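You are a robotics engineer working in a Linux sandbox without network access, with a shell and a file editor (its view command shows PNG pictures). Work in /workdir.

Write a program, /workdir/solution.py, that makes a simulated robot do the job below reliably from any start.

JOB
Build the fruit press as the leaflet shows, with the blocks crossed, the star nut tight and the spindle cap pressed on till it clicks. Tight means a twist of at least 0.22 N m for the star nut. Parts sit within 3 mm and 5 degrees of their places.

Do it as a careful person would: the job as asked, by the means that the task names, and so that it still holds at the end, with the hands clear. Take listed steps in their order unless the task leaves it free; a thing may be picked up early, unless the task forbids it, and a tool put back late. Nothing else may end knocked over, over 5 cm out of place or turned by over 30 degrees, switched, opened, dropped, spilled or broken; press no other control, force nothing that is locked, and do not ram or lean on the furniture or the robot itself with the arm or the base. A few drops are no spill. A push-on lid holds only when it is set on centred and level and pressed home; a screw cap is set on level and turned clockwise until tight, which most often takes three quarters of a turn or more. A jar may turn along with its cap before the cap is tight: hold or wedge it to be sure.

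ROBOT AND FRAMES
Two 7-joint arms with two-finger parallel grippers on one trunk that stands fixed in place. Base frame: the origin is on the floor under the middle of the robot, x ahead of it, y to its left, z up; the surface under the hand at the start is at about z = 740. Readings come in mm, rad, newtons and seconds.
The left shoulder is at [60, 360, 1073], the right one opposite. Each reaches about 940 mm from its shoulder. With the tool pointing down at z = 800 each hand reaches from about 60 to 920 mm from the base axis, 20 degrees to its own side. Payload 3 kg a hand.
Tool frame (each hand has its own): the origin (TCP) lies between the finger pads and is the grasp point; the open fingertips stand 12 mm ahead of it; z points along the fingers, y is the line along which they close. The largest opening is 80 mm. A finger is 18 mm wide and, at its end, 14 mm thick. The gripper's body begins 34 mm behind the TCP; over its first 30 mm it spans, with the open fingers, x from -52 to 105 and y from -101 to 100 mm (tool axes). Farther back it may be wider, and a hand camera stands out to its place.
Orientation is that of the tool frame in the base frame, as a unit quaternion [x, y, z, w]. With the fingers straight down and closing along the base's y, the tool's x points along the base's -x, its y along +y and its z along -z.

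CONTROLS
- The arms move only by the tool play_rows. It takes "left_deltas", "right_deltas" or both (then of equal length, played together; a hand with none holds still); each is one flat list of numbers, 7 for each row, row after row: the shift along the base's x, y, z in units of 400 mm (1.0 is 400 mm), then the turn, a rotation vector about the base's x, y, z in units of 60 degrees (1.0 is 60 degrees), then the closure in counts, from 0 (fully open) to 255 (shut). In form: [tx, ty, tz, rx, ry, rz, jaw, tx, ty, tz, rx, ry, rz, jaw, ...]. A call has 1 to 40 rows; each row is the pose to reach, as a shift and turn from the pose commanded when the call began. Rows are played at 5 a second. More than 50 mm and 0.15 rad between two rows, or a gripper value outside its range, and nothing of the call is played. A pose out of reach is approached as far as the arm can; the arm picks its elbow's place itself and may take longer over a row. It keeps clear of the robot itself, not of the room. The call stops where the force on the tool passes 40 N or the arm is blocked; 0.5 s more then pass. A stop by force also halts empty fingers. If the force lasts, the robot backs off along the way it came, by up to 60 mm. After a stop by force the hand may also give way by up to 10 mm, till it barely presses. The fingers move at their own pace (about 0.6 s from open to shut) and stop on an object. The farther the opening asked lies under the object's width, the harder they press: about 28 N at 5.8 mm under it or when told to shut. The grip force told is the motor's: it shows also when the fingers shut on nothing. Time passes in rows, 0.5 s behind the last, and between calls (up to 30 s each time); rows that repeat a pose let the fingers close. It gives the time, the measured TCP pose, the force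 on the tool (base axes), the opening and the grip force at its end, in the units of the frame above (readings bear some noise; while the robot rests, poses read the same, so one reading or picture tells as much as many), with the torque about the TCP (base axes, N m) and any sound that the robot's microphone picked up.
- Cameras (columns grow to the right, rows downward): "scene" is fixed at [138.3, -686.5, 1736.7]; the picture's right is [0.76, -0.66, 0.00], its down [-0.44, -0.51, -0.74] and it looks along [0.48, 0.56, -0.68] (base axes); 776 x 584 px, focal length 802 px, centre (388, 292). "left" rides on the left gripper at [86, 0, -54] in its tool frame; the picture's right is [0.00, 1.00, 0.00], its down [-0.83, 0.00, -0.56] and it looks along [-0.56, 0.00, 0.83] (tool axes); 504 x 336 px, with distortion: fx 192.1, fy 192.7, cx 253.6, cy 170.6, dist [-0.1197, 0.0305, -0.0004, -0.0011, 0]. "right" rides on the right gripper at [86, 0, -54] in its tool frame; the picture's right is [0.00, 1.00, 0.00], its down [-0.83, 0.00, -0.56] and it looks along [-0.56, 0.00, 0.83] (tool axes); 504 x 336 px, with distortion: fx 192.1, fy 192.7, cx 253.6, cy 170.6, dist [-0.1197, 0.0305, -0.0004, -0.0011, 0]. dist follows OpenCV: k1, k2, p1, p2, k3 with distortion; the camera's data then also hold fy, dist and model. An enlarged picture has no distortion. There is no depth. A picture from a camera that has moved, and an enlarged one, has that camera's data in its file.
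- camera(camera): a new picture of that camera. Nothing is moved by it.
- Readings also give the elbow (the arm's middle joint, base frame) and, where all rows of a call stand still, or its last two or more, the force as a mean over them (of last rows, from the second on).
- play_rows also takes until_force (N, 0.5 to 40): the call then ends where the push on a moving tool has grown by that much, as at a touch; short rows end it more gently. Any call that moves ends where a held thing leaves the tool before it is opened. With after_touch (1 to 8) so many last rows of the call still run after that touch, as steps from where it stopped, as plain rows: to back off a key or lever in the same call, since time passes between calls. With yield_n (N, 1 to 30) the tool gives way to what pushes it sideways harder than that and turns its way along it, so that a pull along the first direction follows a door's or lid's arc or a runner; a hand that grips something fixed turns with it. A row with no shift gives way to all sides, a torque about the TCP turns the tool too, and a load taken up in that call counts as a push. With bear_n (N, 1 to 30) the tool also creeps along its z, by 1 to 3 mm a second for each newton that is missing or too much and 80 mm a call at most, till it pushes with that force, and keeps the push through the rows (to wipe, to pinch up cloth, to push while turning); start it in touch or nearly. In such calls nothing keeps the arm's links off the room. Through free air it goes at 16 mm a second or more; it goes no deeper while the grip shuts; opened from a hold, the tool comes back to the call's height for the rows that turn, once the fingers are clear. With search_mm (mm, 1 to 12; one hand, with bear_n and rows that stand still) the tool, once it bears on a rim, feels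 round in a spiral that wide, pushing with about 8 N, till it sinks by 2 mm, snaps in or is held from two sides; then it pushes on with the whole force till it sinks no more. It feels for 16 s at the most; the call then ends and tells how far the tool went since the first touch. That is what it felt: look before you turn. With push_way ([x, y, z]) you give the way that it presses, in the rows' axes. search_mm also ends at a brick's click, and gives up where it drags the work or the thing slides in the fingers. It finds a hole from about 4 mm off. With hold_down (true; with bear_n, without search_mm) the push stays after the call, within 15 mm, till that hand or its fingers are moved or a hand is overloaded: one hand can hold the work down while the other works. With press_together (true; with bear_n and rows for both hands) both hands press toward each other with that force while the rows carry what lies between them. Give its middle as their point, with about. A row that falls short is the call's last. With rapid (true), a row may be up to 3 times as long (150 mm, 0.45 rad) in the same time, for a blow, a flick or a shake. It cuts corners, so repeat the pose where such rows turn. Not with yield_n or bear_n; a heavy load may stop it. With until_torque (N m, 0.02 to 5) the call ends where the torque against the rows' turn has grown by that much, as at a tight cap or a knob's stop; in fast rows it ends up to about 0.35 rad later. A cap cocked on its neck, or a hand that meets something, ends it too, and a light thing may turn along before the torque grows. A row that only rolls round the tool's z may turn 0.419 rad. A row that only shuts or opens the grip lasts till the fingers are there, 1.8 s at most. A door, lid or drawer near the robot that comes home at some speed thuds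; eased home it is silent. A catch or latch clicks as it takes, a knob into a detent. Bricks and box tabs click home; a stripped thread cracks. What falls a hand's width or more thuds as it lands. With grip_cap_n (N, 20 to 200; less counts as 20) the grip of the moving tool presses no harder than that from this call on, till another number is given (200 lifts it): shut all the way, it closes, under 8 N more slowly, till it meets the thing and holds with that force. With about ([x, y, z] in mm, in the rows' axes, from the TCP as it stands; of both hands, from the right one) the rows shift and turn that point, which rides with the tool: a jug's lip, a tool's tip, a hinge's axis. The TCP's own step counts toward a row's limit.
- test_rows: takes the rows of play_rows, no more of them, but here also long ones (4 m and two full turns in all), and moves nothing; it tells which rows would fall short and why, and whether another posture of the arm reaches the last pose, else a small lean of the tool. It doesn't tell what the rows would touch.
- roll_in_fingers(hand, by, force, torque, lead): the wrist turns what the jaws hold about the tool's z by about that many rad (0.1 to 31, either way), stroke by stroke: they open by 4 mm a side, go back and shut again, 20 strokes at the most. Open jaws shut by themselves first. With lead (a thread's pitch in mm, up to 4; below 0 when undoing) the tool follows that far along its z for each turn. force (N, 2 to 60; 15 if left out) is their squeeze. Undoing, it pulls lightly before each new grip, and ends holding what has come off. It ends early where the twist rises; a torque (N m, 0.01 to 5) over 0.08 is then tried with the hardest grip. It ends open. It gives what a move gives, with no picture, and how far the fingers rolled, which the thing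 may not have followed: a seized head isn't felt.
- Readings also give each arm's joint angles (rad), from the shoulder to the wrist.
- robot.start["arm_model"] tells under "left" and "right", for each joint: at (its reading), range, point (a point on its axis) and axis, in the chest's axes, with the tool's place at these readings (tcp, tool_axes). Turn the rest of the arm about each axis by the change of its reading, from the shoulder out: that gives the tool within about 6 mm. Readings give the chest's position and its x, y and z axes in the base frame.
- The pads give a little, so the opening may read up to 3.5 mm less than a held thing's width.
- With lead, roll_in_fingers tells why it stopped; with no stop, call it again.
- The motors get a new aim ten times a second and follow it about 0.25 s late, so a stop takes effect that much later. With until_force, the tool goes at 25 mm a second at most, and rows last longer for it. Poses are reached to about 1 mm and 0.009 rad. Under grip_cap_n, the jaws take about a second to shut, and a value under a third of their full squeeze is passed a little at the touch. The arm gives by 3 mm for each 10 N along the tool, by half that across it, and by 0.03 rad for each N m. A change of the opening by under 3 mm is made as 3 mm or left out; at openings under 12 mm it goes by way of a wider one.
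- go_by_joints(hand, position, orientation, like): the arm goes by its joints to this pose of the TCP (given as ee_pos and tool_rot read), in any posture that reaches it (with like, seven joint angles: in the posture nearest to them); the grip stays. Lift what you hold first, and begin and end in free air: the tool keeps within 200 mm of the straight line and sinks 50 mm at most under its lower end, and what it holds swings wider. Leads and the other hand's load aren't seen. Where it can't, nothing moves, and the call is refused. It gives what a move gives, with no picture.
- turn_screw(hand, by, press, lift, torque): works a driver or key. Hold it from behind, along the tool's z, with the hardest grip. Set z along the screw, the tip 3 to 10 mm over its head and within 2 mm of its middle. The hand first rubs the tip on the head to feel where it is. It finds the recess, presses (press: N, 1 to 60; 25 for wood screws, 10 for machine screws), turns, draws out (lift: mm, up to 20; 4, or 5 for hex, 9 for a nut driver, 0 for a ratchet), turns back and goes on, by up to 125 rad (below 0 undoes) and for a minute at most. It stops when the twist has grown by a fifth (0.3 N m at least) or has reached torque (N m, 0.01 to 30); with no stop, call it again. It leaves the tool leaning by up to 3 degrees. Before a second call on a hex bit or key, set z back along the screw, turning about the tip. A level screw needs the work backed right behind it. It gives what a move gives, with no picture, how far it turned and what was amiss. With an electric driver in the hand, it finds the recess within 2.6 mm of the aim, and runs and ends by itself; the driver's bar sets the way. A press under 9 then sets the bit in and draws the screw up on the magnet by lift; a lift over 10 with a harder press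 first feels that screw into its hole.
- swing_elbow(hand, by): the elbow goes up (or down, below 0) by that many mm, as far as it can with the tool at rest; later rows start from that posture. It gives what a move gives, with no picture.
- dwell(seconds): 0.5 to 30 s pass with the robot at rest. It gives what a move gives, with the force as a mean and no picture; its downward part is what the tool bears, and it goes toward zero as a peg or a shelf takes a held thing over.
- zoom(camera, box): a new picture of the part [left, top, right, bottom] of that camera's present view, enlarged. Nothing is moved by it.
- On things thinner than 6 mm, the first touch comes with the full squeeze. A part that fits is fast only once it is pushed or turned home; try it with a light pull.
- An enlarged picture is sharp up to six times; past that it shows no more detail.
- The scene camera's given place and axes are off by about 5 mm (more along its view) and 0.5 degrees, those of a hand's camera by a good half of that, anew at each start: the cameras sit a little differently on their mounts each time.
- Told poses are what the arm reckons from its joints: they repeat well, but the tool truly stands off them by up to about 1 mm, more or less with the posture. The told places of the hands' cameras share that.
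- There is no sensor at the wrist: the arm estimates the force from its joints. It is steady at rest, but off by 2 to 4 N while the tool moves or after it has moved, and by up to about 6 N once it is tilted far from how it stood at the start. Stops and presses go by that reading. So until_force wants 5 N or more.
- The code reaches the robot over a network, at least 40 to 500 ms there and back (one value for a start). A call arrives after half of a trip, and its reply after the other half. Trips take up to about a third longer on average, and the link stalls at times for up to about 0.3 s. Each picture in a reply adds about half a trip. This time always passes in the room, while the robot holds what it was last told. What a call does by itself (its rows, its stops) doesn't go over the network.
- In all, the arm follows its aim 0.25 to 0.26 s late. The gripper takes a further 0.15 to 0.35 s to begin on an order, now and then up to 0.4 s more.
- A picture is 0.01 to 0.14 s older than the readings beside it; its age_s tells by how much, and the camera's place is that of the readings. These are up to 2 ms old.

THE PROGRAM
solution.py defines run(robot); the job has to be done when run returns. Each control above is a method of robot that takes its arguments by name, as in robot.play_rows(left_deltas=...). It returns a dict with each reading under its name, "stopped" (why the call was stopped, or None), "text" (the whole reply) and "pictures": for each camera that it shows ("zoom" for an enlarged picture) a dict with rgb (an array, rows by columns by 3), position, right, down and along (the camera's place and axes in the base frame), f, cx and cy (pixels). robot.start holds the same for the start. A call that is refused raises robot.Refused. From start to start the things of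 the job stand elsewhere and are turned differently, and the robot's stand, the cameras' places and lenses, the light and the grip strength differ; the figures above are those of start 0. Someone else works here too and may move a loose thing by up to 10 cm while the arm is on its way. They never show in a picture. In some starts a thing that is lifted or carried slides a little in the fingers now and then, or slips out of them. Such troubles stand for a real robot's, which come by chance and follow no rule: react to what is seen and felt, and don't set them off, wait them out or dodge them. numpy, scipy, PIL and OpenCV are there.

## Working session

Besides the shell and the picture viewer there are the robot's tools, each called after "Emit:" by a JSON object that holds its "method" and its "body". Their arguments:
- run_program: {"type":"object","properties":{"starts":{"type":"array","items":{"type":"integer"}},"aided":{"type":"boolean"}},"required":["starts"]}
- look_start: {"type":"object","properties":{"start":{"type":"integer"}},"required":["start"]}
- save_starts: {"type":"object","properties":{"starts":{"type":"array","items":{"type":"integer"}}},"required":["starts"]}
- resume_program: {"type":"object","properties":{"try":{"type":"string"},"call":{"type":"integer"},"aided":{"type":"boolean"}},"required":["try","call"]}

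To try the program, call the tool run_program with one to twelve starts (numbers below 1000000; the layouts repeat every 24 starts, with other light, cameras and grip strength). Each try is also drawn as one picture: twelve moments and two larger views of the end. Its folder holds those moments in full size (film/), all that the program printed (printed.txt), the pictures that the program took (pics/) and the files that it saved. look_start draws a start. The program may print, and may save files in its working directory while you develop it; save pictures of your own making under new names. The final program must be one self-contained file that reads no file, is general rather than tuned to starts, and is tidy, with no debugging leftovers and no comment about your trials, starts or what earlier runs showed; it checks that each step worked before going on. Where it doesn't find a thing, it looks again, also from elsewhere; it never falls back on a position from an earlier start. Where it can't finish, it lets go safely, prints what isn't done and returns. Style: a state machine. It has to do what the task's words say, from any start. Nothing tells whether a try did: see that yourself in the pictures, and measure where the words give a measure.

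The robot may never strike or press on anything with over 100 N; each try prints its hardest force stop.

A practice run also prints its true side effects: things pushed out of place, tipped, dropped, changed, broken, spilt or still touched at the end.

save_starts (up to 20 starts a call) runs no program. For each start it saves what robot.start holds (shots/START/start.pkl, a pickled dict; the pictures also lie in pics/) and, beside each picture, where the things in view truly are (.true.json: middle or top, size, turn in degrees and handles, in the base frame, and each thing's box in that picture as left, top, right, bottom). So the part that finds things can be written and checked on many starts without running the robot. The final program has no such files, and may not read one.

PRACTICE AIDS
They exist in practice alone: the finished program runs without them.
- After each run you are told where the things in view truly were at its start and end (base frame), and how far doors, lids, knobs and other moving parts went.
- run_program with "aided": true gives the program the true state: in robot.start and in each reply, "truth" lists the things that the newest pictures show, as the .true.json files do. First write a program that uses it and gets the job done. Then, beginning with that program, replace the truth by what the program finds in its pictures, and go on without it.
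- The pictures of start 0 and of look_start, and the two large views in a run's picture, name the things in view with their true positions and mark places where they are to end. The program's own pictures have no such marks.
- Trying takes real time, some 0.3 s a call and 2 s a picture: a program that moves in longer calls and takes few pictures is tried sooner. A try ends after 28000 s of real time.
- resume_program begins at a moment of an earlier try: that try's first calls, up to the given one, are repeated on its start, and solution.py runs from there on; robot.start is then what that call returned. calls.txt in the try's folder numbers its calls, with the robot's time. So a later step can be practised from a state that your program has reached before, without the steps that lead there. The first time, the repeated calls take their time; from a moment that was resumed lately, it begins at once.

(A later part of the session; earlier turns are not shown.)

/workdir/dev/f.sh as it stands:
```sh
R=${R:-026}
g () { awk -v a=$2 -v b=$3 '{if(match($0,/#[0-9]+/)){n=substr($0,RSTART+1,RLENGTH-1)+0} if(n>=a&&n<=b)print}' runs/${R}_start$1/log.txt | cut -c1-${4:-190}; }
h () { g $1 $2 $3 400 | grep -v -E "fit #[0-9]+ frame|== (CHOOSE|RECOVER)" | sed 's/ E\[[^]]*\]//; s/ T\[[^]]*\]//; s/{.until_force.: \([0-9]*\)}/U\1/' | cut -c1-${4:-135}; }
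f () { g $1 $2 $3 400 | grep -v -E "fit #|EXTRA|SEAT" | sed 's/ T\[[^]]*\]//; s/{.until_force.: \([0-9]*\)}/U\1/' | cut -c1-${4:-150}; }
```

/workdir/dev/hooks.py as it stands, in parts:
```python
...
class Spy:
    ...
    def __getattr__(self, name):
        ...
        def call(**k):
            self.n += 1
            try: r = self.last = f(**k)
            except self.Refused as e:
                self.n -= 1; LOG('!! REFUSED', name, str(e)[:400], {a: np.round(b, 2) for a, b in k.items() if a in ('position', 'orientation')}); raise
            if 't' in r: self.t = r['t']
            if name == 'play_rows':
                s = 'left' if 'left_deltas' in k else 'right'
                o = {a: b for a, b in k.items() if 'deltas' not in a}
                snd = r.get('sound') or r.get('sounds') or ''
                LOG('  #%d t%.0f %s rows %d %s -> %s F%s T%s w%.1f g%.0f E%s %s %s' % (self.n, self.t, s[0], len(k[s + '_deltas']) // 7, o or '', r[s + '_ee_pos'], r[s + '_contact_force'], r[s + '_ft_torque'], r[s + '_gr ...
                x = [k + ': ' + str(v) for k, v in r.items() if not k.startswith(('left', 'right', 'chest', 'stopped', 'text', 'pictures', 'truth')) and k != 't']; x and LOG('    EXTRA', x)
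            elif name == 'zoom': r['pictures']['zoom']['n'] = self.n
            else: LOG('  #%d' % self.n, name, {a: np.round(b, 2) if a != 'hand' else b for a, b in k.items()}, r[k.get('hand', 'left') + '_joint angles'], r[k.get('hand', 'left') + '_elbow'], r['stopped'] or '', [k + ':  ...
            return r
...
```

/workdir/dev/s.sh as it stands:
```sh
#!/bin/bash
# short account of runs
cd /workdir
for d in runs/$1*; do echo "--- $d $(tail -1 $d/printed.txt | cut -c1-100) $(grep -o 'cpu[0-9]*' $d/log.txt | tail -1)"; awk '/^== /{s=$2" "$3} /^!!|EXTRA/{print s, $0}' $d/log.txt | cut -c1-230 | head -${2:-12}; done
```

```bash
cd /workdir; dev/s.sh 038 30 | cut -c1-200; ls runs/038_start60 runs/038_start60/film
```

```text
--- runs/038_start60 built 18 calls 967 t 2276.5 cpu441
INSERT #313 !! SLID? 317 stave 7.2 7.6
GAUGE #317 !! GAUGED (0.0 0.0 0.0|0.0 0.0 -0.0) step 8
INSERT #346     EXTRA ['heard: thud']
INSERT #346 !! insert: the left arm stopped on its way: stopped in row 6 (left hand): the held thing left the tool; the commanded pose is now the measured one
INSERT #395 !! SLID? 400 stave 7.2 7.6
GAUGE #400 !! GAUGED (0.0 -0.0 0.0|-0.0 -0.0 0.0) step 12
SET_DOWN #495 !! SLID? 501 stave 7.6 7.6
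GAUGE #501 !! GAUGED (6.8 -0.6 -4.5|0.2 0.3 0.0) step None
SET_DOWN #509 !! SLID? 515 stave 7.6 7.6
GAUGE #515 !! GAUGED (-0.0 0.0 0.0|-0.0 0.0 0.0) step None
INSERT #575 !! SLID? 579 block 29.2 29.6
GAUGE #579 !! GAUGED (-0.7 0.2 0.8|-0.0 -2.1 0.1) step 13
INSERT #639     EXTRA ['heard: thud']
INSERT #639 !! insert: the left arm stopped on its way: stopped in row 6 (left hand): the held thing left the tool; the commanded pose is now the measured one
PICK #687 !! pick: the star nut doesn't show where it was
INSERT #728 !! insert: the left arm stopped on its way: stopped in row 5 (left hand): the held thing left the tool; the commanded pose is now the measured one
PICK #917 !! pick: the spindle cap doesn't show where it was
PRESS #952     EXTRA ['heard: snap']
LEAVE #961 !! The fruit press is built.
--- runs/038_start61 built 15 calls 893 t 1567.6 cpu264
INSERT #195 !! SLID? 198 stave 7.6 7.6
GAUGE #198 !! GAUGED (0.0 -0.0 0.0|-0.0 0.0 -0.0) step 4
INSERT #205 !! SLID? 210 stave 7.6 7.6
GAUGE #210 !! GAUGED (5.2 -0.7 -2.8|0.1 0.1 0.1) step 4
INSERT #264 !! SLID? 269 stave 7.6 7.6
GAUGE #269 !! GAUGED (3.3 -0.4 -1.1|-0.3 -0.2 -0.1) step 3
INSERT #331 !! SLID? 335 stave 7.6 7.6
GAUGE #335 !! GAUGED (1.4 -0.2 0.1|0.1 0.5 0.1) step 8
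INSERT #393 !! SLID? 398 stave 7.6 7.6
GAUGE #398 !! GAUGED (4.0 -0.3 -0.6|-0.0 0.1 -0.0) step 5
INSERT #463 !! SLID? 469 stave 7.6 7.6
GAUGE #469 !! GAUGED (0.0 -0.0 0.0|-0.0 0.0 -0.0) step 7
INSERT #476 !! SLID? 481 stave 7.6 7.6
GAUGE #481 !! GAUGED (1.8 -0.9 -1.6|0.2 -0.1 0.2) step 6
PICK #591 !! pick: the left arm stopped on its way: stopped in row 3 (left hand): the held thing left the tool; the commanded pose is now the measured one
CHOOSE #631 !! no hand can bring a washer to its place
CHOOSE #660 !! no hand can bring a washer to its place
CHOOSE #690 !! no hand can bring a washer to its place
CHOOSE #719 !! no hand can bring a washer to its place
CHOOSE #748 !! no hand can bring a washer to its place
CHOOSE #778 !! no hand can bring a washer to its place
CHOOSE #807 !! no hand can bring a washer to its place
CHOOSE #836 !! no hand can bring a washer to its place
CHOOSE #866 !! no hand can bring a washer to its place
LEAVE #887 !! Not done: 1 x washer not in place; 1 x star nut not in place; 1 x spindle cap not in place; the star nut is not tight; the cap has not clicked
--- runs/038_start62 built 18 calls 831 t 1546.6 cpu257
PICK #94 !! pick: the drain plate doesn't show where it was
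EXAMINE #100 !! examine: the drain plate is not there
INSERT #279 !! SLID? 283 stave 7.5 7.5
GAUGE #283 !! GAUGED (1.7 0.2 -1.0|0.0 -0.1 0.0) step 9
PICK #560 !! pick: the star nut doesn't show where it was
INSERT #767     EXTRA ['heard: thud']
INSERT #767 !! insert: the left arm stopped on its way: stopped in row 6 (left hand): the held thing left the tool; the commanded pose is now the measured one
PRESS #819     EXTRA ['heard: snap']
LEAVE #826 !! The fruit press is built.
--- runs/038_start63 built 18 calls 1027 t 2029.1 cpu439
SLIDE #77     EXTRA ['stops so far: 1, the hardest at 40 N']
SLIDE #77     EXTRA ['stops so far: 1, the hardest at 40 N']
SLIDE #77     EXTRA ['stops so far: 1, the hardest at 40 N']
SLIDE #77 !! slide: the left arm stopped on its way: stopped in row 10 (left hand): the force on the tool passed its limit at 40 N (the readings are from after the stop); the commanded pose is now the
RECOVER #81     EXTRA ['stops so far: 1, the hardest at 40 N']
PICK #82     EXTRA ['stops so far: 1, the hardest at 40 N']
PICK #82     EXTRA ['stops so far: 1, the hardest at 40 N']
PICK #82     EXTRA ['stops so far: 1, the hardest at 40 N']
PICK #82     EXTRA ['stops so far: 1, the hardest at 40 N']
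PICK #82     EXTRA ['stops so far: 1, the hardest at 40 N']
PICK #82     EXTRA ['stops so far: 1, the hardest at 40 N']
SLIDE #91     EXTRA ['stops so far: 1, the hardest at 40 N']
SLIDE #91     EXTRA ['stops so far: 1, the hardest at 40 N']
SLIDE #91     EXTRA ['stops so far: 1, the hardest at 40 N']
SLIDE #91     EXTRA ['stops so far: 1, the hardest at 40 N']
PICK #96     EXTRA ['stops so far: 1, the hardest at 40 N']
PICK #96     EXTRA ['stops so far: 1, the hardest at 40 N']
PICK #96     EXTRA ['stops so far: 1, the hardest at 40 N']
PICK #96     EXTRA ['stops so far: 1, the hardest at 40 N']
PICK #96     EXTRA ['stops so far: 1, the hardest at 40 N']
PICK #96     EXTRA ['stops so far: 1, the hardest at 40 N']
PICK #96     EXTRA ['stops so far: 1, the hardest at 40 N']
INSERT #107     EXTRA ['stops so far: 1, the hardest at 40 N']
INSERT #107     EXTRA ['stops so far: 1, the hardest at 40 N']
INSERT #107     EXTRA ['stops so far: 1, the hardest at 40 N']
INSERT #107     EXTRA ['stops so far: 1, the hardest at 40 N']
INSERT #107     EXTRA ['stops so far: 1, the hardest at 40 N']
INSERT #107     EXTRA ['stops so far: 1, the hardest at 40 N']
INSERT #107     EXTRA ['stops so far: 1, the hardest at 40 N']
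INSERT #107     EXTRA ['stops so far: 1, the hardest at 40 N']
--- runs/038_start64 built 18 calls 1092 t 2142.8 cpu521
INSERT #120 !! SLID? 127 half plate 21.3 21.4
GAUGE #127 !! GAUGED (-0.9 -0.0 2.9|0.0 -1.4 0.1) step 2
INSERT #232     EXTRA ['heard: thud']
INSERT #232 !! insert: the left arm stopped on its way: stopped in row 4 (left hand): the held thing left the tool; the commanded pose is now the measured one
INSERT #384     EXTRA ['heard: thud']
INSERT #384 !! SLID? 390 stave 0.0 7.4
GAUGE #390 !! GAUGED (0.0 -0.0 0.0|-0.0 -0.0 0.0) step 7
INSERT #397 !! SLID? 402 stave 0.0 0.0
GAUGE #402 !! GAUGED (0.0 -0.0 0.0|-0.0 -0.0 0.0) step 7
INSERT #409 !! insert: the stave doesn't go in
VERIFY #420 !! verify: the stave doesn't show in the press
SET_DOWN #623 !! SLID? 627 stave 7.3 7.3
GAUGE #627 !! GAUGED (-6.3 0.4 17.0|-0.0 -5.9 0.1) step None
SET_DOWN #663 !! SLID? 668 stave 7.7 7.7
GAUGE #668 !! GAUGED (6.2 -1.1 -5.2|0.2 0.0 0.2) step None
INSERT #698 !! SLID? 703 stave 7.6 7.6
GAUGE #703 !! GAUGED (0.0 0.0 -0.0|-0.0 0.0 0.0) step 6
PICK #753 !! pick: the block doesn't show where it was
EXAMINE #760 !! examine: the block is not there
INSERT #865 !! SLID? 871 star nut 57.4 57.5
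GAUGE #871 !! GAUGED (-2.5 -0.4 5.9|0.1 -1.6 -0.1) step 16
PRESS #1079     EXTRA ['heard: snap']
LEAVE #1086 !! The fruit press is built.
--- runs/038_start65 built 18 calls 838 t 1753.0 cpu378
PICK #103 !! pick: the half plate doesn't show where it was
EXAMINE #111 !! examine: the half plate is not there
PICK #219 !! pick: the left arm stopped on its way: stopped in row 5 (left hand): the held thing left the tool; the commanded pose is now the measured one
INSERT #293 !! insert: the stave doesn't go in
GAUGE #317 !! GAUGED (-9.7 -0.5 11.1|-0.0 -2.0 -0.0) step 9
PICK #640 !! pick: the star nut doesn't show where it was
PRESS #825     EXTRA ['heard: snap']
LEAVE #832 !! The fruit press is built.
--- runs/038_start66 built 18 calls 753 t 1627.7 cpu228
INSERT #314 !! SLID? 319 stave 7.4 7.4
GAUGE #319 !! GAUGED (0.0 0.0 -0.0|0.0 0.0 -0.0) step 11
INSERT #327 !! SLID? 333 stave 7.4 7.4
GAUGE #333 !! GAUGED (0.0 0.0 -0.0|0.0 0.0 -0.0) step 11
PICK #545 !! pick: the star nut doesn't show where it was
INSERT #732     EXTRA ['heard: snap']
LEAVE #747 !! The fruit press is built.
--- runs/038_start67 built 18 calls 849 t 1859.2 cpu348
CALIBRATE #15 !! calibrate: the frame doesn't show where it was
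SET_DOWN #127 !! SLID? 130 spindle cap 21.0 21.0
GAUGE #130 !! GAUGED (0.0 -0.0 -0.0|-0.0 -0.0 -0.0) step None
SET_DOWN #135 !! SLID? 138 spindle cap 21.0 21.0
GAUGE #138 !! GAUGED (0.0 -0.0 -0.0|-0.0 -0.0 -0.0) step None
INSERT #282 !! SLID? 287 half plate 21.0 21.3
GAUGE #287 !! GAUGED (-0.9 0.6 2.7|-0.0 -1.9 0.1) step 1
PRESS #836     EXTRA ['heard: snap']
LEAVE #843 !! The fruit press is built.
--- runs/038_start68 built 12 calls 1254 t 2807.0 cpu1436
SLIDE #81     EXTRA ['stops so far: 1, the hardest at 40 N']
SLIDE #81     EXTRA ['stops so far: 1, the hardest at 40 N']
SLIDE #81     EXTRA ['stops so far: 1, the hardest at 40 N']
SLIDE #81 !! slide: the right arm stopped on its way: stopped in row 8 (right hand): the force on the tool passed its limit at 40 N (the readings are from after the stop); the commanded pose is now th
RECOVER #85     EXTRA ['stops so far: 1, the hardest at 40 N']
PICK #86     EXTRA ['stops so far: 1, the hardest at 40 N']
PICK #86     EXTRA ['stops so far: 1, the hardest at 40 N']
PICK #86     EXTRA ['stops so far: 1, the hardest at 40 N']
PICK #86     EXTRA ['stops so far: 1, the hardest at 40 N']
PICK #86     EXTRA ['stops so far: 1, the hardest at 40 N']
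SLIDE #94     EXTRA ['stops so far: 2, the hardest at 40 N']
SLIDE #94     EXTRA ['stops so far: 2, the hardest at 40 N']
SLIDE #94     EXTRA ['stops so far: 2, the hardest at 40 N']
SLIDE #94 !! slide: the right arm stopped on its way: stopped in row 23 (right hand): the force on the tool passed its limit at 40 N (the readings are from after the stop); the commanded pose is now t
RECOVER #98     EXTRA ['stops so far: 2, the hardest at 40 N']
PICK #99     EXTRA ['stops so far: 2, the hardest at 40 N']
PICK #99     EXTRA ['stops so far: 2, the hardest at 40 N']
PICK #99     EXTRA ['stops so far: 2, the hardest at 40 N']
PICK #99     EXTRA ['stops so far: 2, the hardest at 40 N']
PICK #99     EXTRA ['stops so far: 2, the hardest at 40 N']
PICK #99     EXTRA ['stops so far: 2, the hardest at 40 N']
PICK #99     EXTRA ['stops so far: 2, the hardest at 40 N']
PICK #99     EXTRA ['stops so far: 2, the hardest at 40 N']
SLIDE #110     EXTRA ['stops so far: 2, the hardest at 40 N']
SLIDE #110     EXTRA ['stops so far: 2, the hardest at 40 N']
SLIDE #110     EXTRA ['stops so far: 2, the hardest at 40 N']
SLIDE #110     EXTRA ['stops so far: 2, the hardest at 40 N']
PICK #115     EXTRA ['stops so far: 2, the hardest at 40 N']
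PICK #115     EXTRA ['stops so far: 2, the hardest at 40 N']
PICK #115     EXTRA ['stops so far: 2, the hardest at 40 N']
--- runs/038_start69 built 18 calls 734 t 1440.2 cpu195
PRESS #721     EXTRA ['heard: snap']
LEAVE #728 !! The fruit press is built.
--- runs/038_start70 built 18 calls 742 t 1394.2 cpu196
PICK #695 !! pick: the spindle cap doesn't show where it was
PRESS #729     EXTRA ['heard: snap']
LEAVE #736 !! The fruit press is built.
--- runs/038_start71 built 18 calls 745 t 1718.0 cpu216
SLIDE #75     EXTRA ['stops so far: 1, the hardest at 40 N']
SLIDE #75     EXTRA ['stops so far: 1, the hardest at 40 N']
SLIDE #75     EXTRA ['stops so far: 1, the hardest at 40 N']
SLIDE #75 !! slide: the left arm stopped on its way: stopped in row 17 (left hand): the force on the tool passed its limit at 40 N (the readings are from after the stop); the commanded pose is now the
RECOVER #79     EXTRA ['stops so far: 1, the hardest at 40 N']
PICK #80     EXTRA ['stops so far: 1, the hardest at 40 N']
PICK #80     EXTRA ['stops so far: 1, the hardest at 40 N']
PICK #80     EXTRA ['stops so far: 1, the hardest at 40 N']
PICK #80     EXTRA ['stops so far: 1, the hardest at 40 N']
PICK #80     EXTRA ['stops so far: 1, the hardest at 40 N']
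SLIDE #88     EXTRA ['stops so far: 1, the hardest at 40 N']
SLIDE #88     EXTRA ['stops so far: 1, the hardest at 40 N']
SLIDE #88     EXTRA ['stops so far: 1, the hardest at 40 N']
SLIDE #88     EXTRA ['stops so far: 1, the hardest at 40 N']
PICK #93     EXTRA ['stops so far: 1, the hardest at 40 N']
PICK #93     EXTRA ['stops so far: 1, the hardest at 40 N']
PICK #93     EXTRA ['stops so far: 1, the hardest at 40 N']
PICK #93 !! pick: the drain plate doesn't show where it was
RECOVER #98     EXTRA ['stops so far: 1, the hardest at 40 N']
EXAMINE #99     EXTRA ['stops so far: 1, the hardest at 40 N']
EXAMINE #99     EXTRA ['stops so far: 1, the hardest at 40 N']
EXAMINE #99     EXTRA ['stops so far: 1, the hardest at 40 N']
EXAMINE #99     EXTRA ['stops so far: 1, the hardest at 40 N']
EXAMINE #99     EXTRA ['stops so far: 1, the hardest at 40 N']
EXAMINE #99 !! examine: the drain plate is not there
RECOVER #107     EXTRA ['stops so far: 1, the hardest at 40 N']
SURVEY #108     EXTRA ['stops so far: 1, the hardest at 40 N']
SURVEY #108     EXTRA ['stops so far: 1, the hardest at 40 N']
SURVEY #108     EXTRA ['stops so far: 1, the hardest at 40 N']
SURVEY #108     EXTRA ['stops so far: 1, the hardest at 40 N']
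runs/038_start60:
calls.txt
film
film.png
log.txt
ov
pics
printed.txt
solution.py
st

runs/038_start60/film:
00_0s.png
01_63s.png
02_121s.png
03_217s.png
04_353s.png
05_549s.png
06_753s.png
07_1045s.png
08_1307s.png
09_1620s.png
10_1892s.png
11_2277s.png
```

View /workdir/runs/038_start61/film.png

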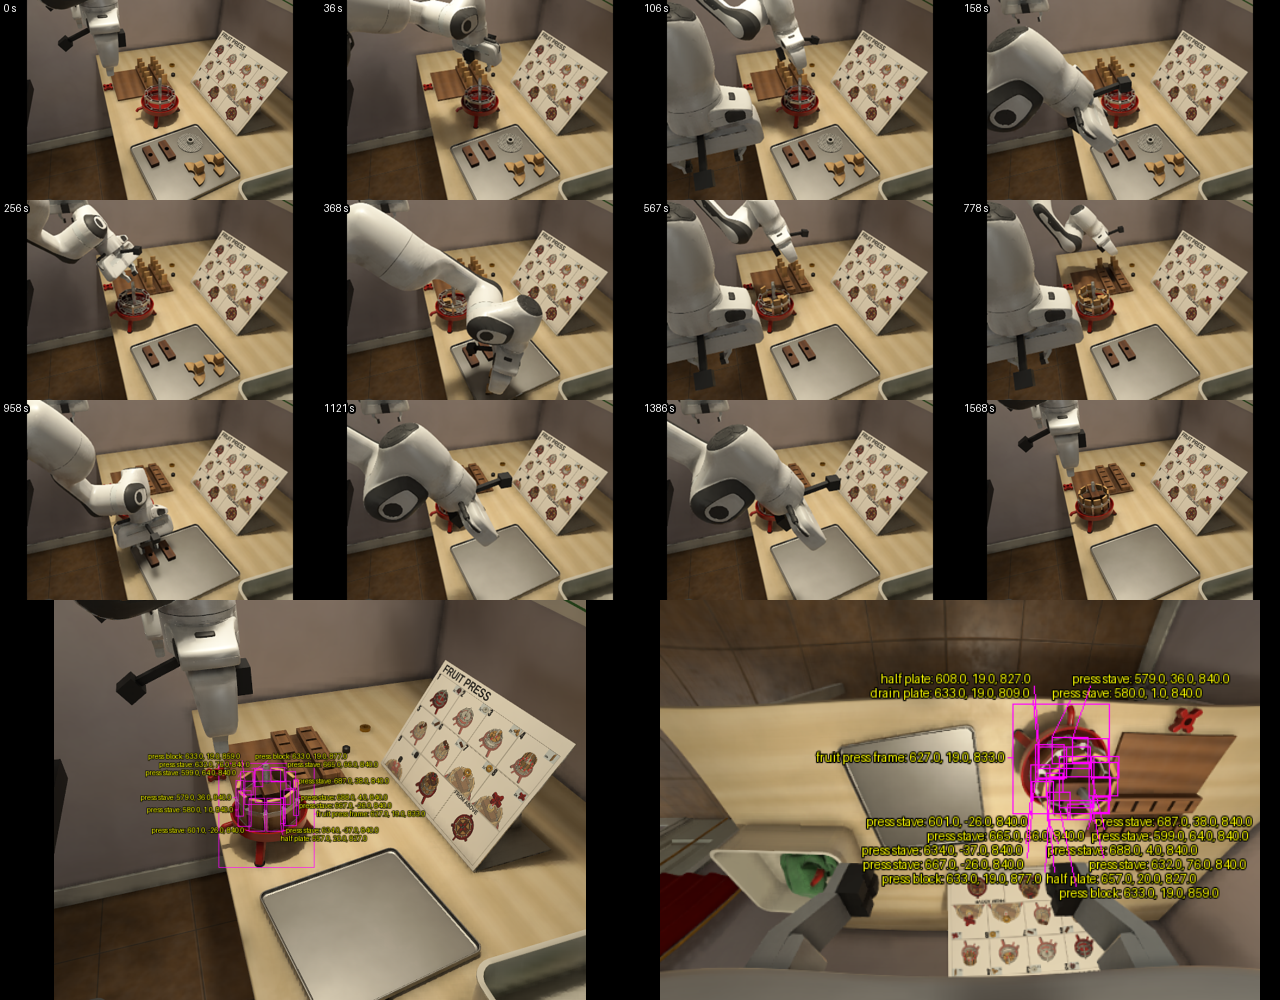

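```bash
cd /workdir; sed -i "s/x = \[k + ': ' + str(v) for k, v in r.items() if not k.startswith(('left', 'right', 'chest', 'stopped', 'text', 'pictures', 'truth'))/x = [k + ': ' + str(v) for k, v in r.items() if not k.startswith(('left', 'right', 'chest', 'stop', 'text', 'pictures', 'truth'))/" dev/hooks.py; sed -i 's#/^!!|EXTRA/{#/^!!|EXTRA/ \&\& !/stops so far: [0-9]*, the hardest at [0-9]* N.\\]$/{#' dev/s.sh; R=038; . dev/f.sh; g 61 575 634 260 | grep -v "fit #[0-9]* frame" | cut -c1-250; cat dev/p6.py
```

```text
    fit #575 block 0.92/133 (699.9 -200.6 745.7|-0.0 0.0 98.3)
  #576 t1004 r rows 3  -> [698.4, -190.7, 766.2] F[1.7, -1.8, -0.2] T[0.1, 0.2, -0.14] w29.4 g31 E[ 341 -285 1221] Q[ 0.2  0.8  0.1  1.6 -0.7  0.9 -0.9]  
  #577 t1006 r rows 5  -> [698.2, -191.1, 792.4] F[1.7, -0.6, -1.5] T[-0.03, 0.22, -0.28] w29.4 g31 E[ 333 -288 1237] Q[ 0.2  0.8  0.2  1.6 -0.7  0.9 -0.9]  
== INSERT #577 t1006 cpu171
  #578 t1008 r rows 6  -> [698.5, -190.3, 971.1] F[-1.0, 1.0, -1.3] T[-0.3, -0.17, -0.15] w29.4 g31 E[ 276 -302 1311] Q[ 0.2  0.5  0.2  1.6 -0.6  1.2 -1.1]  
  #579 t1010 r rows 7  -> [632.2, 31.4, 975.2] F[0.2, -0.6, -3.2] T[-0.07, -0.02, -0.23] w29.4 g31 E[ 287 -206 1251] Q[ 0.5  0.7  0.3  1.2 -0.5  1.5 -0.7]  
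    fit #580 block 0.89/113 (632.5 21.3 954.3|0.1 0.0 91.3) d [-0.1  0.  -0.2] [ 0.  -0.1 -0.2]
    fit #580 block 0.89/113 (632.5 21.3 954.3|0.2 0.0 91.2) d [-0.1  0.  -0.2] [ 0.1 -0.1 -0.3]
    fit #580 block 0.89/113 (632.5 21.3 954.3|0.2 0.0 91.2) d [-0.1  0.  -0.2] [ 0.1 -0.1 -0.3]
    fit #580 block 0.49/115 (632.6 14.2 962.3|-8.4 8.3 90.9) d [-0.1 -7.   7.9] [ 0.  10.6 -0.3]
    fit #580 block 0.37/115 (632.6 12.4 964.1|-11.5 11.5 90.6) d [-0.  -8.8  9.6] [ 0.2 14.6 -0.3]
  #581 t1012 r rows 6 {'until_force': 9} -> [633.7, 31.4, 951.0] F[0.0, 0.1, -0.5] T[0.02, 0.01, -0.16] w29.4 g31 E[ 292 -204 1243] Q[ 0.5  0.8  0.3  1.2 -0.5  1.5 -0.7]  
  #583 t1014 r rows 2  -> [632.7, 31.8, 951.1] F[0.2, -0.4, -1.1] T[0.02, 0.0, -0.24] w29.4 g31 E[ 291 -205 1244] Q[ 0.5  0.8  0.3  1.2 -0.5  1.5 -0.7]  
  #584 t1015 r rows 2  -> [632.5, 30.8, 949.9] F[-0.8, -0.4, -0.8] T[-0.01, -0.05, -0.24] w29.4 g31 E[ 291 -205 1245] Q[ 0.5  0.8  0.3  1.2 -0.5  1.5 -0.7]  
  #585 t1016 r rows 2  -> [633.6, 31.6, 950.9] F[0.8, 0.1, -1.0] T[0.03, 0.13, -0.33] w29.4 g31 E[ 293 -204 1241] Q[ 0.5  0.8  0.3  1.2 -0.5  1.5 -0.7]  
  #586 t1018 r rows 10 {'until_force': 9} -> [632.7, 31.3, 942.3] F[0.5, -0.8, 0.0] T[0.13, 0.06, -0.16] w29.4 g31 E[ 293 -204 1241] Q[ 0.5  0.8  0.3  1.2 -0.5  1.5 -0.7]  
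  #587 t1022 r rows 16 {'until_force': 9} -> [633.0, 31.0, 890.3] F[-0.6, -2.9, 1.4] T[0.33, 0.03, -0.09] w29.4 g31 E[ 301 -199 1224] Q[ 0.5  0.8  0.3  1.3 -0.5  1.4 -0.7] row 16 (right hand): the force on the tool changed by as mu 
   LETGO block (-0.4 -0.2 1.1|-0.1 0.3 0.4) roll -0.68 -0.94 stretch 661
  #588 t1024 r rows 3  -> [633.0, 31.0, 890.3] F[-0.8, -3.2, 0.5] T[0.34, 0.03, -0.08] w37.5 g0 E[ 301 -199 1224] Q[ 0.5  0.8  0.3  1.3 -0.5  1.4 -0.7]  
== VERIFY #588 t1024 cpu172
  #589 t1025 r rows 3  -> [632.9, 30.9, 954.0] F[-0.5, -0.8, -0.6] T[0.04, 0.08, -0.06] w37.5 g0 E[ 290 -204 1245] Q[ 0.5  0.8  0.3  1.2 -0.5  1.5 -0.7]  
  #590 t1027 r rows 4  -> [633.4, 13.5, 991.2] F[-0.2, -1.5, 0.0] T[0.15, 0.12, -0.12] w37.5 g0 E[ 273 -258 1299] Q[ 0.3  0.6  0.4  1.5 -0.3  1.2 -0.8]  
    fit #591 block 0.67/121 (633.2 21.0 869.3|-0.2 0.1 91.3)
   SEAT block 0.6694214876033058 (-0.0 0.0 128.4|-0.0 -0.0 -179.9) (0.0 0.0 0.4|-0.0 -0.0 0.1)
== CHOOSE #591 t1027 cpu173
== PICK #591 t1027 cpu174 washer left grip 7 (939.5 404.8 742.0|0.0 -0.0 180.0) -> (800.0 500.0 742.0|-0.0 -0.0 -140.0) cost 2.3
  #592 t1030 r rows 4  -> [633.4, 13.3, 1060.9] F[-0.3, 0.6, -0.4] T[-0.14, -0.06, -0.13] w37.5 g0 E[ 261 -260 1310] Q[ 0.3  0.5  0.4  1.4 -0.3  1.4 -0.9]  
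  #593 go_by_joints {'hand': 'right', 'position': array([ 430.01, -421.49, 1060.02]), 'orientation': array([-0.71,  0.71,  0.  ,  0.  ]), 'like': array([-0.16,  0.4 ,  0.  ,  1.9 ,  0.  ,  0.7 , -1.73])} [-0.131, -0.525, -0.031, 2.62, -0.017, 1.045, 
  #594 t1034 l rows 8  -> [680.4, 412.5, 939.3] F[0.0, 1.6, 2.7] T[-0.11, -0.05, 0.12] w44.4 g0 E[ 231  374 1351] Q[-0.1  0.3  0.   2.1 -0.5  0.5 -2. ]  
  #595 t1037 l rows 8  -> [931.3, 405.9, 818.3] F[-1.0, 2.6, -0.9] T[-0.23, -0.35, 0.01] w44.4 g0 E[ 379  426 1093] Q[-0.3  1.3  0.4  1.  -0.7  0.2 -2.9]  
    fit #596 washer 0.31/128 (939.3 405.2 742.6|0.0 -0.0 180.0)
    fit #596 washer 0.86/145 (938.3 406.4 742.4|0.0 -0.0 180.0)
  #597 t1040 l rows 11 {'until_force': 10} -> [930.9, 406.9, 773.4] F[0.6, 0.9, 0.5] T[0.19, 0.02, 0.11] w44.4 g0 E[ 380  419 1051] Q[-0.3  1.4  0.4  0.9 -0.6  0.2 -2.9]  
    fit #598 washer 0.90/125 (938.4 405.7 742.8|-0.0 0.0 -180.0)
  #599 t1042 l rows 5 {'until_force': 8} -> [930.3, 406.0, 759.7] F[0.1, 2.0, -0.9] T[-0.11, -0.27, -0.03] w44.4 g0 E[ 380  416 1037] Q[-0.3  1.4  0.4  0.8 -0.6  0.2 -2.9]  
    fit #600 washer 0.94/123 (938.0 405.8 742.8|-0.0 0.0 -180.0)
  #601 t1044 l rows 3  -> [930.3, 406.0, 759.7] F[-0.1, 2.2, -0.7] T[-0.12, -0.25, -0.05] w29.9 g30 E[ 380  416 1037] Q[-0.3  1.4  0.4  0.8 -0.6  0.2 -2.9]  
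  #602 t1045 l rows 5  -> [930.3, 405.4, 773.8] F[-1.1, 2.0, -0.5] T[-0.27, -0.2, -0.21] w0.0 g21 E[ 381  419 1052] Q[-0.3  1.4  0.3  0.9 -0.6  0.2 -2.9] row 3 (left hand): the held thing left the tool; the comman 
!! pick: the left arm stopped on its way: stopped in row 3 (left hand): the held thing left the tool; the commanded pose is now the measured one
== RECOVER #602 t1045 cpu174
  #603 t1047 l rows 3  -> [930.1, 405.6, 773.9] F[-0.8, 2.4, 1.2] T[-0.27, -0.1, -0.2] w43.9 g0 E[ 381  419 1053] Q[-0.3  1.4  0.3  0.9 -0.6  0.2 -2.9]  
  #604 t1050 l rows 11  -> [930.4, 405.5, 1009.6] F[0.3, 3.0, -0.5] T[-0.09, -0.1, -0.11] w43.9 g0 E[ 350  436 1204] Q[-0.4  0.9  0.5  1.2 -0.6  0.5 -2.9]  
== SURVEY #604 t1050 cpu174
  #605 t1052 l rows 9  -> [623.8, 366.4, 1047.5] F[-1.0, 0.5, -1.1] T[0.11, -0.21, -0.04] w80.0 g0 E[ 114  327 1393] Q[-0.8 -0.1  0.9  2.5  0.4  0.2 -3.5]  
  #607 t1055 l rows 8  -> [623.4, 95.2, 1046.9] F[-0.4, -0.3, -0.1] T[0.06, -0.16, 0.05] w80.0 g0 E[ 112  226 1366] Q[-1.3 -0.3  1.8  2.2  0.1  0.3 -2.7]  
  #609 t1056 l rows 2  -> [623.5, 94.9, 1059.9] F[-0.7, 1.2, 1.0] T[-0.08, -0.2, -0.02] w80.0 g0 E[ 108  231 1369] Q[-1.3 -0.3  1.7  2.2  0.1  0.3 -2.7]  
  #610 go_by_joints {'hand': 'left', 'position': array([ 430.3 ,  420.8 , 1060.04]), 'orientation': array([ 0.71,  0.71, -0.  ,  0.  ]), 'like': array([-0.16,  0.4 ,  0.  ,  1.9 ,  0.  ,  0.7 , -1.73])} [-0.152, -0.525, -0.012, 2.62, -0.003, 1.045, -
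  #611 t1062 r rows 8  -> [533.4, -283.8, 1053.1] F[0.0, -0.3, -0.6] T[-0.09, -0.02, -0.17] w79.8 g0 E[  55 -347 1399] Q[ 0.1 -0.3  0.2  2.5 -0.3  0.8 -2. ]  
  #612 t1064 r rows 7  -> [623.6, -166.6, 1047.1] F[-2.5, 0.3, -2.3] T[-0.29, -0.31, 0.04] w79.8 g0 E[ 139 -335 1389] Q[ 0.1  0.   0.2  2.3 -0.6  0.3 -2.3]  
  #614 t1066 r rows 8  -> [623.2, -416.9, 1046.8] F[-0.3, -1.2, -1.7] T[-0.07, -0.1, 0.05] w79.8 g0 E[ 115 -371 1395] Q[ 0.1 -0.1 -0.2  2.5  0.2  0.2 -3.4]  
  #616 t1068 r rows 2  -> [623.4, -416.2, 1060.7] F[0.6, -0.6, -0.4] T[-0.06, 0.04, 0.03] w79.8 g0 E[ 107 -372 1396] Q[ 0.1 -0.1 -0.2  2.5  0.2  0.2 -3.4]  
  #617 go_by_joints {'hand': 'right', 'position': array([ 430.18, -422.11, 1060.03]), 'orientation': array([-0.71,  0.71,  0.  ,  0.  ]), 'like': array([-0.16,  0.4 ,  0.  ,  1.9 ,  0.  ,  0.7 , -1.73])} [-0.173, -0.525, 0.007, 2.62, 0.002, 1.045, -1
  #618 t1074 l rows 8  -> [604.9, 391.3, 1052.3] F[1.0, 1.3, 1.6] T[-0.17, 0.05, 0.08] w80.0 g0 E[ 115  360 1395] Q[-0.1 -0.1  0.   2.3 -0.3  0.7 -2.2]  
  #619 t1076 l rows 7  -> [753.3, 366.3, 1047.2] F[-1.0, 0.9, -0.8] T[-0.03, -0.17, 0.04] w80.0 g0 E[ 220  374 1357] Q[-0.2  0.3  0.2  2.  -0.1  0.3 -3.1]  
  #621 t1078 l rows 8  -> [753.1, 95.2, 1047.8] F[0.2, 1.0, 0.4] T[-0.05, -0.02, -0.09] w80.0 g0 E[ 248  293 1332] Q[ 0.3  0.4  0.1  1.8 -0.5  0.5 -2.4]  
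   found [('frame', [633, 21, 741]), ('drain plate', [633, 21, 801]), ('half plate', [633, 21, 809]), ('half plate', [633, 21, 803]), ('block', [633, 21, 852]), ('block', [633, 21, 869]), ('rack', [782, 288, 750]), ('star nut', [550, 284, 742]), ('sp
== CHOOSE #622 t1078 cpu176
== EXAMINE #622 t1078 cpu176
  #623 t1081 l rows 6  -> [826.4, 263.1, 1003.3] F[-0.6, 1.8, 0.6] T[-0.2, -0.05, 0.14] w80.0 g0 E[ 306  345 1287] Q[ 0.   0.6  0.2  1.5 -0.2  0.7 -2.9]  
  #624 t1083 l rows 5  -> [884.5, 396.1, 969.0] F[0.5, 1.6, 2.4] T[-0.02, 0.14, 0.12] w80.0 g0 E[ 377  379 1150] Q[-0.1  1.1  0.1  0.7 -0.1  1.3 -3.1]  
  #626 t1085 l rows 7  -> [869.7, 423.9, 968.7] F[-1.5, 1.4, 1.9] T[0.07, -0.19, -0.02] w80.0 g0 E[ 370  379 1174] Q[-0.1  1.   0.   0.8 -0.1  1.2 -2.4]  
  #627 t1087 l rows 6  -> [858.5, 448.5, 967.8] F[0.6, 1.7, 1.8] T[-0.09, -0.09, 0.13] w80.0 g0 E[ 376  381 1154] Q[-0.   1.1 -0.1  0.7 -0.1  1.4 -1.8]  
  #629 t1089 l rows 8  -> [833.7, 420.1, 968.8] F[1.1, 1.9, 0.4] T[0.07, 0.18, 0.15] w80.0 g0 E[ 375  368 1159] Q[ 0.   1.1 -0.2  0.7  0.   1.5 -0.9]  
  #630 t1092 l rows 8  -> [823.8, 394.3, 968.4] F[-0.1, 2.2, -0.5] T[-0.02, -0.04, 0.03] w80.0 g0 E[ 373  364 1165] Q[ 0.   1.  -0.2  0.7  0.2  1.6 -0.1]  
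    fit #625 washer 0.19/149 (1006.5 401.7 742.0|0.0 0.0 0.0)
    fit #625 washer 0.95/150 (1004.7 397.5 742.0|0.0 0.0 0.0)
    fit #628 washer 0.16/152 (1006.2 401.0 742.0|-0.0 0.0 -0.0)
    fit #628 washer 0.91/152 (1004.7 397.0 742.0|-0.0 0.0 0.0)
    fit #631 washer 0.10/153 (1006.2 400.7 742.0|0.0 0.0 -0.0)
    fit #631 washer 0.95/153 (1004.8 396.7 742.0|0.0 0.0 0.0)
    fit #625 washer 0.84/455 (1004.6 397.1 742.2|-0.0 0.2 -3.2)
   examined (1004.6 397.0 742.1|-0.1 0.2 1.8)
== CHOOSE #631 t1092 cpu184
!! no hand can bring a washer to its place
== SURVEY #631 t1092 cpu184
  #632 t1102 l rows 8  -> [772.4, 402.9, 990.4] F[0.8, 2.0, 1.1] T[-0.13, -0.01, 0.17] w80.0 g0 E[ 332  341 1253] Q[ 0.1  0.7 -0.2  1.2 -0.1  1.4 -0.9]  
  #633 t1104 l rows 7  -> [729.2, 412.2, 1010.0] F[1.0, 1.0, 1.6] T[0.02, 0.13, 0.07] w80.0 g0 E[ 265  342 1326] Q[ 0.2  0.4 -0.2  1.7 -0.3  1.1 -1.4]  
  #634 t1106 l rows 7  -> [684.8, 419.7, 1028.6] F[0.9, 0.7, 1.8] T[-0.06, -0.15, 0.15] w80.0 g0 E[ 188  362 1374] Q[ 0.1  0.1 -0.1  2.1 -0.5  0.6 -2. ]  
from lib import *
run,call=sys.argv[1],int(sys.argv[2])
b=B(run+'/',call,'choose');bench=b.bench;pl=b.planner
steps=bench.next_steps();kind=steps[0].kind;rel=bench.relief()
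print('frame',P(bench.frame.pose),'rack',P(bench.rack.pose),[(t.kind.name,P(t.pose)) for t in bench.loose if t.kind is not STAVE])
gi=lambda g:(kind.grips+kind.shifting_grips).index(g)
print('seatings',[(h.arm.side[0],gi(h.grip),round(float(h.cost),1)) for s in steps for h in pl.seatings(s,bench.frame.pose,rel)])
for th in [t for t in bench.loose if t.kind is kind]:
    print('thing',P(th.pose),'axis',th.pose[:3,2].round(2),'in rack',P(inv(bench.rack.pose)@th.pose),'shunned',len(th.shunned))
    print('takes',[(h.arm.side[0],gi(h.grip),round(float(h.cost),1)) for h in pl.takes(th,kind.grips+kind.shifting_grips)])
    rel=bench.relief(without=th)
    print('spots',len(list(pl.bare_places(kind,kind.lies[:1],rel,[bench.frame.pose]))))
    for nm,f in (('next',pl.next_job),('drag',lambda:pl.dragging_job(th))):
        t=time.time();j=f();print(nm,j and (j.arm.side,P(j.target),j.step and j.step.number,round(float(j.cost),1),P(j.start@j.grip.tool)),'%.1fs'%(time.time()-t))
    if len(sys.argv)>3:
      for arm in b.arms.values():
        for i,g in enumerate(kind.grips+kind.shifting_grips):
            rows=[]
            for tw in kind.likenesses(th.pose):
                T=tw@g.tool;s=max(arm.strain(T),arm.strain(shift(z=60)@T))
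                if s<np.inf: rows.append((round(float(np.degrees(yaw_of(T)))),round(float(arm.posture(T)[0])),round(float(s),1),round(rel.overlap(apply(tw,g.skin),0),1),round(rel.overlap(arm.forearm(T),0))))
            rows.sort(key=lambda r:(max(r[3],r[4])))
            if rows: print(' ',arm.side[0],i,rows[:3])
```

```bash
cd /workdir; cat src/e_parts.py
```

```text
# ---------------------------------------------------------------------------------------------
# The parts and the leaflet's steps

@dataclass(eq=False)
class Grip:
    tool: np.ndarray        # the TCP in the part's axes
    width: float            # of the part between the pads
    slack: float            # how much wider the jaws stand open round it
    cost: float = 0.0
    builds: bool = True     # False for a grip that only serves to set the part aside

    def __post_init__(self):
        self.skin = apply(self.tool, hand_skin(min(self.width + self.slack, FULL_OPENING)))


def low_tool(x, yaw, lean, gap=2.0):
    """The hand's pose whose fingertips reach down to that gap over the surface."""
    return hand_pose((x, 0, gap + 12 * np.cos(lean) + 9 * abs(np.sin(lean))), yaw, lean)


@dataclass(eq=False)
class Lie:
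    """A way to rest on a level surface."""
    pose: np.ndarray        # of the part, from the spot of the surface under its middle
    period: float           # the turn after which it looks the same; 0 if it is round
    slant: float = 0.0      # how far it is tipped while it is laid down


@dataclass(eq=False)
class Kind:
    name: str
    shape: Shape
    period: float           # as in its upright lie
    least: float            # the score that a sighting needs
    grips: list = field(default_factory=list)
    spots: np.ndarray = None        # where its colour shows
    tint: callable = None           # tells from the colours there whether it can be this kind
    toppled: list = field(default_factory=list)     # its lies besides the upright one
    reversible: bool = False        # it is the same upside down

    def __post_init__(self):
        self.skin, self.lies = self.shape.skin(), [Lie(np.eye(4), self.period), *self.toppled]
        self.shifting_grips = []        # which only serve to move it while it lies toppled
        for lie in self.toppled:
            length, width, height = np.ptp(apply(lie.pose, self.shape.bounds), axis=0)
            self.shifting_grips += [Grip(inv(lie.pose) @ low_tool(x, yaw, rad(lean), max(1.5, height - 20)), width, 12, 1.0, False)
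                                    for x in (0, -25)[:1 + (length > 60)] for yaw in (0, PI) for lean in (0, 25)]

    def twins(self, where):
        """All poses that stand for the same place and have the same end up."""
        return [where @ upright((0, 0, 0), turn) for turn in np.arange(0, 2 * PI - 1e-6, self.period or rad(10))]

    def likenesses(self, where):
        """The twins, and for a reversible part those upside down as well."""
        upside_down = where @ pose((0, 0, self.skin[:, 2].max()), (PI, 0, 0))
        return self.twins(where) + (self.twins(upside_down) if self.reversible else [])


def redness(colours):
    red, green, blue = np.moveaxis(colours, -1, 0)
    return (red - green - 1.2 * abs(green - blue)) / (red + green + blue + 30)


def is_red(colours):
    return np.median(redness(colours)) > 0.07


def is_warm(colours):
    red, green, blue = np.median(colours, axis=0)
    return red > 1.15 * blue and red > 0.9 * green and green > 0.9 * blue


def is_dotted(colours):
    return colours.mean(1).std() > 0.06 * colours.mean() and np.median(redness(colours)) < 0.05


def is_black(colours):
    colour = np.median(colours, axis=0)
    return colour.max() < 85 and np.ptp(colour) < 8 + 0.3 * colour.max()


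def low_grips(width, slack, yaw=0.0, ahead=0.0, cost=0.0, builds=True):
    return [Grip(upright((0, 0, 0), yaw) @ low_tool(ahead, 0, lean), width, slack, cost + extra, builds and lean >= 0)
            for lean, extra in zip(rad([-25, 0, 15, 28, 40]), (0.6, 0.3, 0.0, 0.1, 0.3))]


def raising_grips(lying, width, gap):
    """Grips near the end of a long part that lies in that pose, by which it can be stood on end or laid down."""
    return [Grip(inv(lying) @ low_tool(-28, yaw, rad(lean), gap), width, 12, 2.0, builds=False)
            for yaw, lean in ((0, -28), (PI, 45))]


STAVE_FLAT = Lie(pose((40, 0, 4.05), (0, -PI / 2, 0)) @ upright((0, 0, 0), PI / 2), PI)
STAVE_ON_EDGE = Lie(pose((40, 0, 14.05), (0, -PI / 2, 0)), PI)
BLOCK_ON_SIDE = Lie(pose((0, 9, 15), (PI / 2, 0, 0)), PI)
BLOCK_ON_END = Lie(pose((9, 0, 43), (0, -PI / 2, 0)), PI)
CAP_UPTURNED = Lie(pose((0, 0, 18.5), (0, PI, 0)), 0)
CAP_ON_SIDE = Lie(pose((9.25, 0, 11.1), (0, -PI / 2, 0)), 2 * PI, slant=rad(-10))

FRAME_KIND = Kind("frame", FRAME, PI / 5, 0.6,
                  [Grip(upright((SLOT_RADIUS, 0, 0), yaw) @ hand_pose((2, 0, 107), 0, rad(45)), 13.6, 12) for yaw in (PI / 2, -PI / 2)])
RACK_KIND = Kind("rack", RACK, 2 * PI, 0.45)
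SURROUNDINGS = Kind("surroundings", surroundings_shape(), 2 * PI, 1.0)
FULL_RACK = Kind("rack", LOADED_RACK, 2 * PI, 0.5, [], at_height(rectangle(-170, -100, -80, 80), 0), is_warm)
DRAIN = Kind("drain plate", drain_shape(), 0, 0.55, [Grip(hand_pose((3, 0, 20.5), 0, rad(38)), 25.4, 10)],
             at_height(np.vstack([circle(radius, 20) for radius in (20, 27, 34, 41)]), 4), is_dotted)
HALF_PLATE = Kind("half plate", half_plate_shape(), 2 * PI, 0.7,
                  [Grip(hand_pose((0, 23.5, 47), PI / 2, rad(15)), 21.8, 5),
                   *(Grip(hand_pose((0, 30, 42), yaw, rad(lean)), width, 12, builds=False) for lean in (0, 20, 35)
                     for yaw, width in ((0, 28.2), (PI / 2, 21.8), (PI, 28.2), (-PI / 2, 21.8)))],
                  at_height([(30, 8), (-30, 8), (25, 25), (-25, 25)], 11.8), is_warm)
STAVE = Kind("stave", stave_shape(), PI, 0.55,
             [Grip(hand_pose((3, 0, 77), 0, rad(38)), 8, 8), Grip(hand_pose((0, 4, 74), PI / 2, rad(38)), 28.1, 10, 2.0, False),
              *raising_grips(STAVE_FLAT.pose, 28.1, 1.5), *raising_grips(STAVE_ON_EDGE.pose, 8, 7.0)],
             np.array([(x, 0, z) for x in (-7, 7) for z in (40, 55, 70)], float), is_warm,
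             [STAVE_FLAT, STAVE_ON_EDGE], reversible=True)
BLOCK = Kind("block", block_shape(), PI, 0.72,
             [Grip(hand_pose((12, 0, 20), 0, rad(25)), 30, 7),
              *(Grip(hand_pose((0, 0, 17), 0, rad(lean)), 30, 12, builds=False) for lean in (0, 35)),
              *raising_grips(BLOCK_ON_SIDE.pose, 18, 7.0), *raising_grips(np.eye(4), 30, 2.0)],
             at_height([(x, y) for x in (-35, -20, 20, 35) for y in (-7, 7)], 18), is_warm,
             [BLOCK_ON_SIDE, BLOCK_ON_END], reversible=True)
WASHER = Kind("washer", washer_shape(), 0, 0.76, low_grips(32.2, 12) + low_grips(32.2, 12, ahead=8, cost=0.5, builds=False)[2:],
              at_height(circle(12, 12), 10), is_warm)
NUT = Kind("star nut", nut_shape(), PI / 2, 0.66,
           low_grips(57.8, 10) + low_grips(45.9, 10, PI / 4, ahead=19, cost=0.5, builds=False)[2:]
           + low_grips(13, 10, ahead=27, cost=1.0, builds=False),
           at_height(np.vstack([circle(radius, 4, -PI / 4, 7 * PI / 4) for radius in (11, 17, 23)]), 17), is_red)
CAP = Kind("spindle cap", cap_shape(), 0, 0.72,
           low_grips(22.2, 12) + [Grip(hand_pose((0, 0, z), 0, rad(lean)) @ shift(z=-7.5), 22.2, 12, 2.0, builds)
                                  for z, lean, builds in ((9.5, 60, True), (8.0, 150, False))],
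           at_height(circle(4, 8), 12), is_black, [CAP_UPTURNED, CAP_ON_SIDE])


@dataclass(eq=False)
class Step:
    number: int             # in the leaflet; steps of one number may be taken in any order
    kind: Kind
    seat: np.ndarray        # the part's pose in the frame's axes
    entry: float            # height of the part's foot where the frame begins to guide it
    slide: float = 0.0      # the last bit of the way, which the fingers can't follow
    bow: tuple = ()         # lifts on the way down and how far along its y the part swerves there

    def accepts(self, seat):
        """Whether a part that sits so is within 3 mm and 5 degrees of its place."""
        turn = wrap(yaw_of(seat) - yaw_of(self.seat), self.kind.period) if self.kind.period else 0.0
        return apart(seat, self.seat)[0] <= 3 and abs(turn) <= rad(5)


STEPS = [
    Step(2, DRAIN, shift(z=FLOOR), SPINDLE_TOP, slide=31.0),
    *(Step(3, HALF_PLATE, upright((0, 0, FLOOR + 4), yaw), RING_TOP, bow=((26, 0), (20, 2), (11, 2), (7, 0.3)))
      for yaw in (0, PI)),
    *(Step(4, STAVE, upright((0, 0, FLOOR), angle) @ upright((SLOT_RADIUS, 0, 0), PI / 2), RING_TOP)
      for angle in np.arange(10) * PI / 5),
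    Step(5, BLOCK, upright((0, 0, 110.0), PI / 2), SPINDLE_TOP),
    Step(6, BLOCK, shift(z=128.0), SPINDLE_TOP),
    Step(7, WASHER, shift(z=146.0), SPINDLE_TOP),
    NUT_STEP := Step(8, NUT, shift(z=167.0), SPINDLE_TOP),
    CAP_STEP := Step(9, CAP, shift(z=178.0), SPINDLE_TOP),
]
KINDS = list(dict.fromkeys(step.kind for step in STEPS))
WRENCH = Grip(hand_pose((0, 0, 16), PI / 4), 35.7, 24)      # the pads lie between the star nut's arms
NUT_HOME, LEAD = 156.0, 2.0
TOUCH_GAP = 6.0
TOUCHES = [Grip(low_tool(0, 0, rad(lean), TOUCH_GAP), 0, 0, abs(lean) / 100) for lean in (-28, 0, 20, 40)]  # shut jaws over a spot


@dataclass(eq=False)
class Thing:
    kind: Kind
    pose: np.ndarray        # None while it is sought
    doubtful: bool = False  # it may be tipped, or not be there at all
    examined: bool = False  # from several sides, where it lies now
    shunned: list = field(default_factory=list)     # poses of the hand that failed to take it

    @property
    def middle(self):
        return apply(self.pose, self.kind.shape.bounds.mean(0))

    @property
    def is_round(self):
        return not self.kind.period and abs(self.pose[2, 2]) > 0.8


@dataclass(eq=False)
class Fitted:
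    """A part that is built in and goes where the frame goes."""
    kind: Kind
    frame: Thing
    seat: np.ndarray

    @property
    def pose(self):
        return self.frame.pose @ self.seat
```

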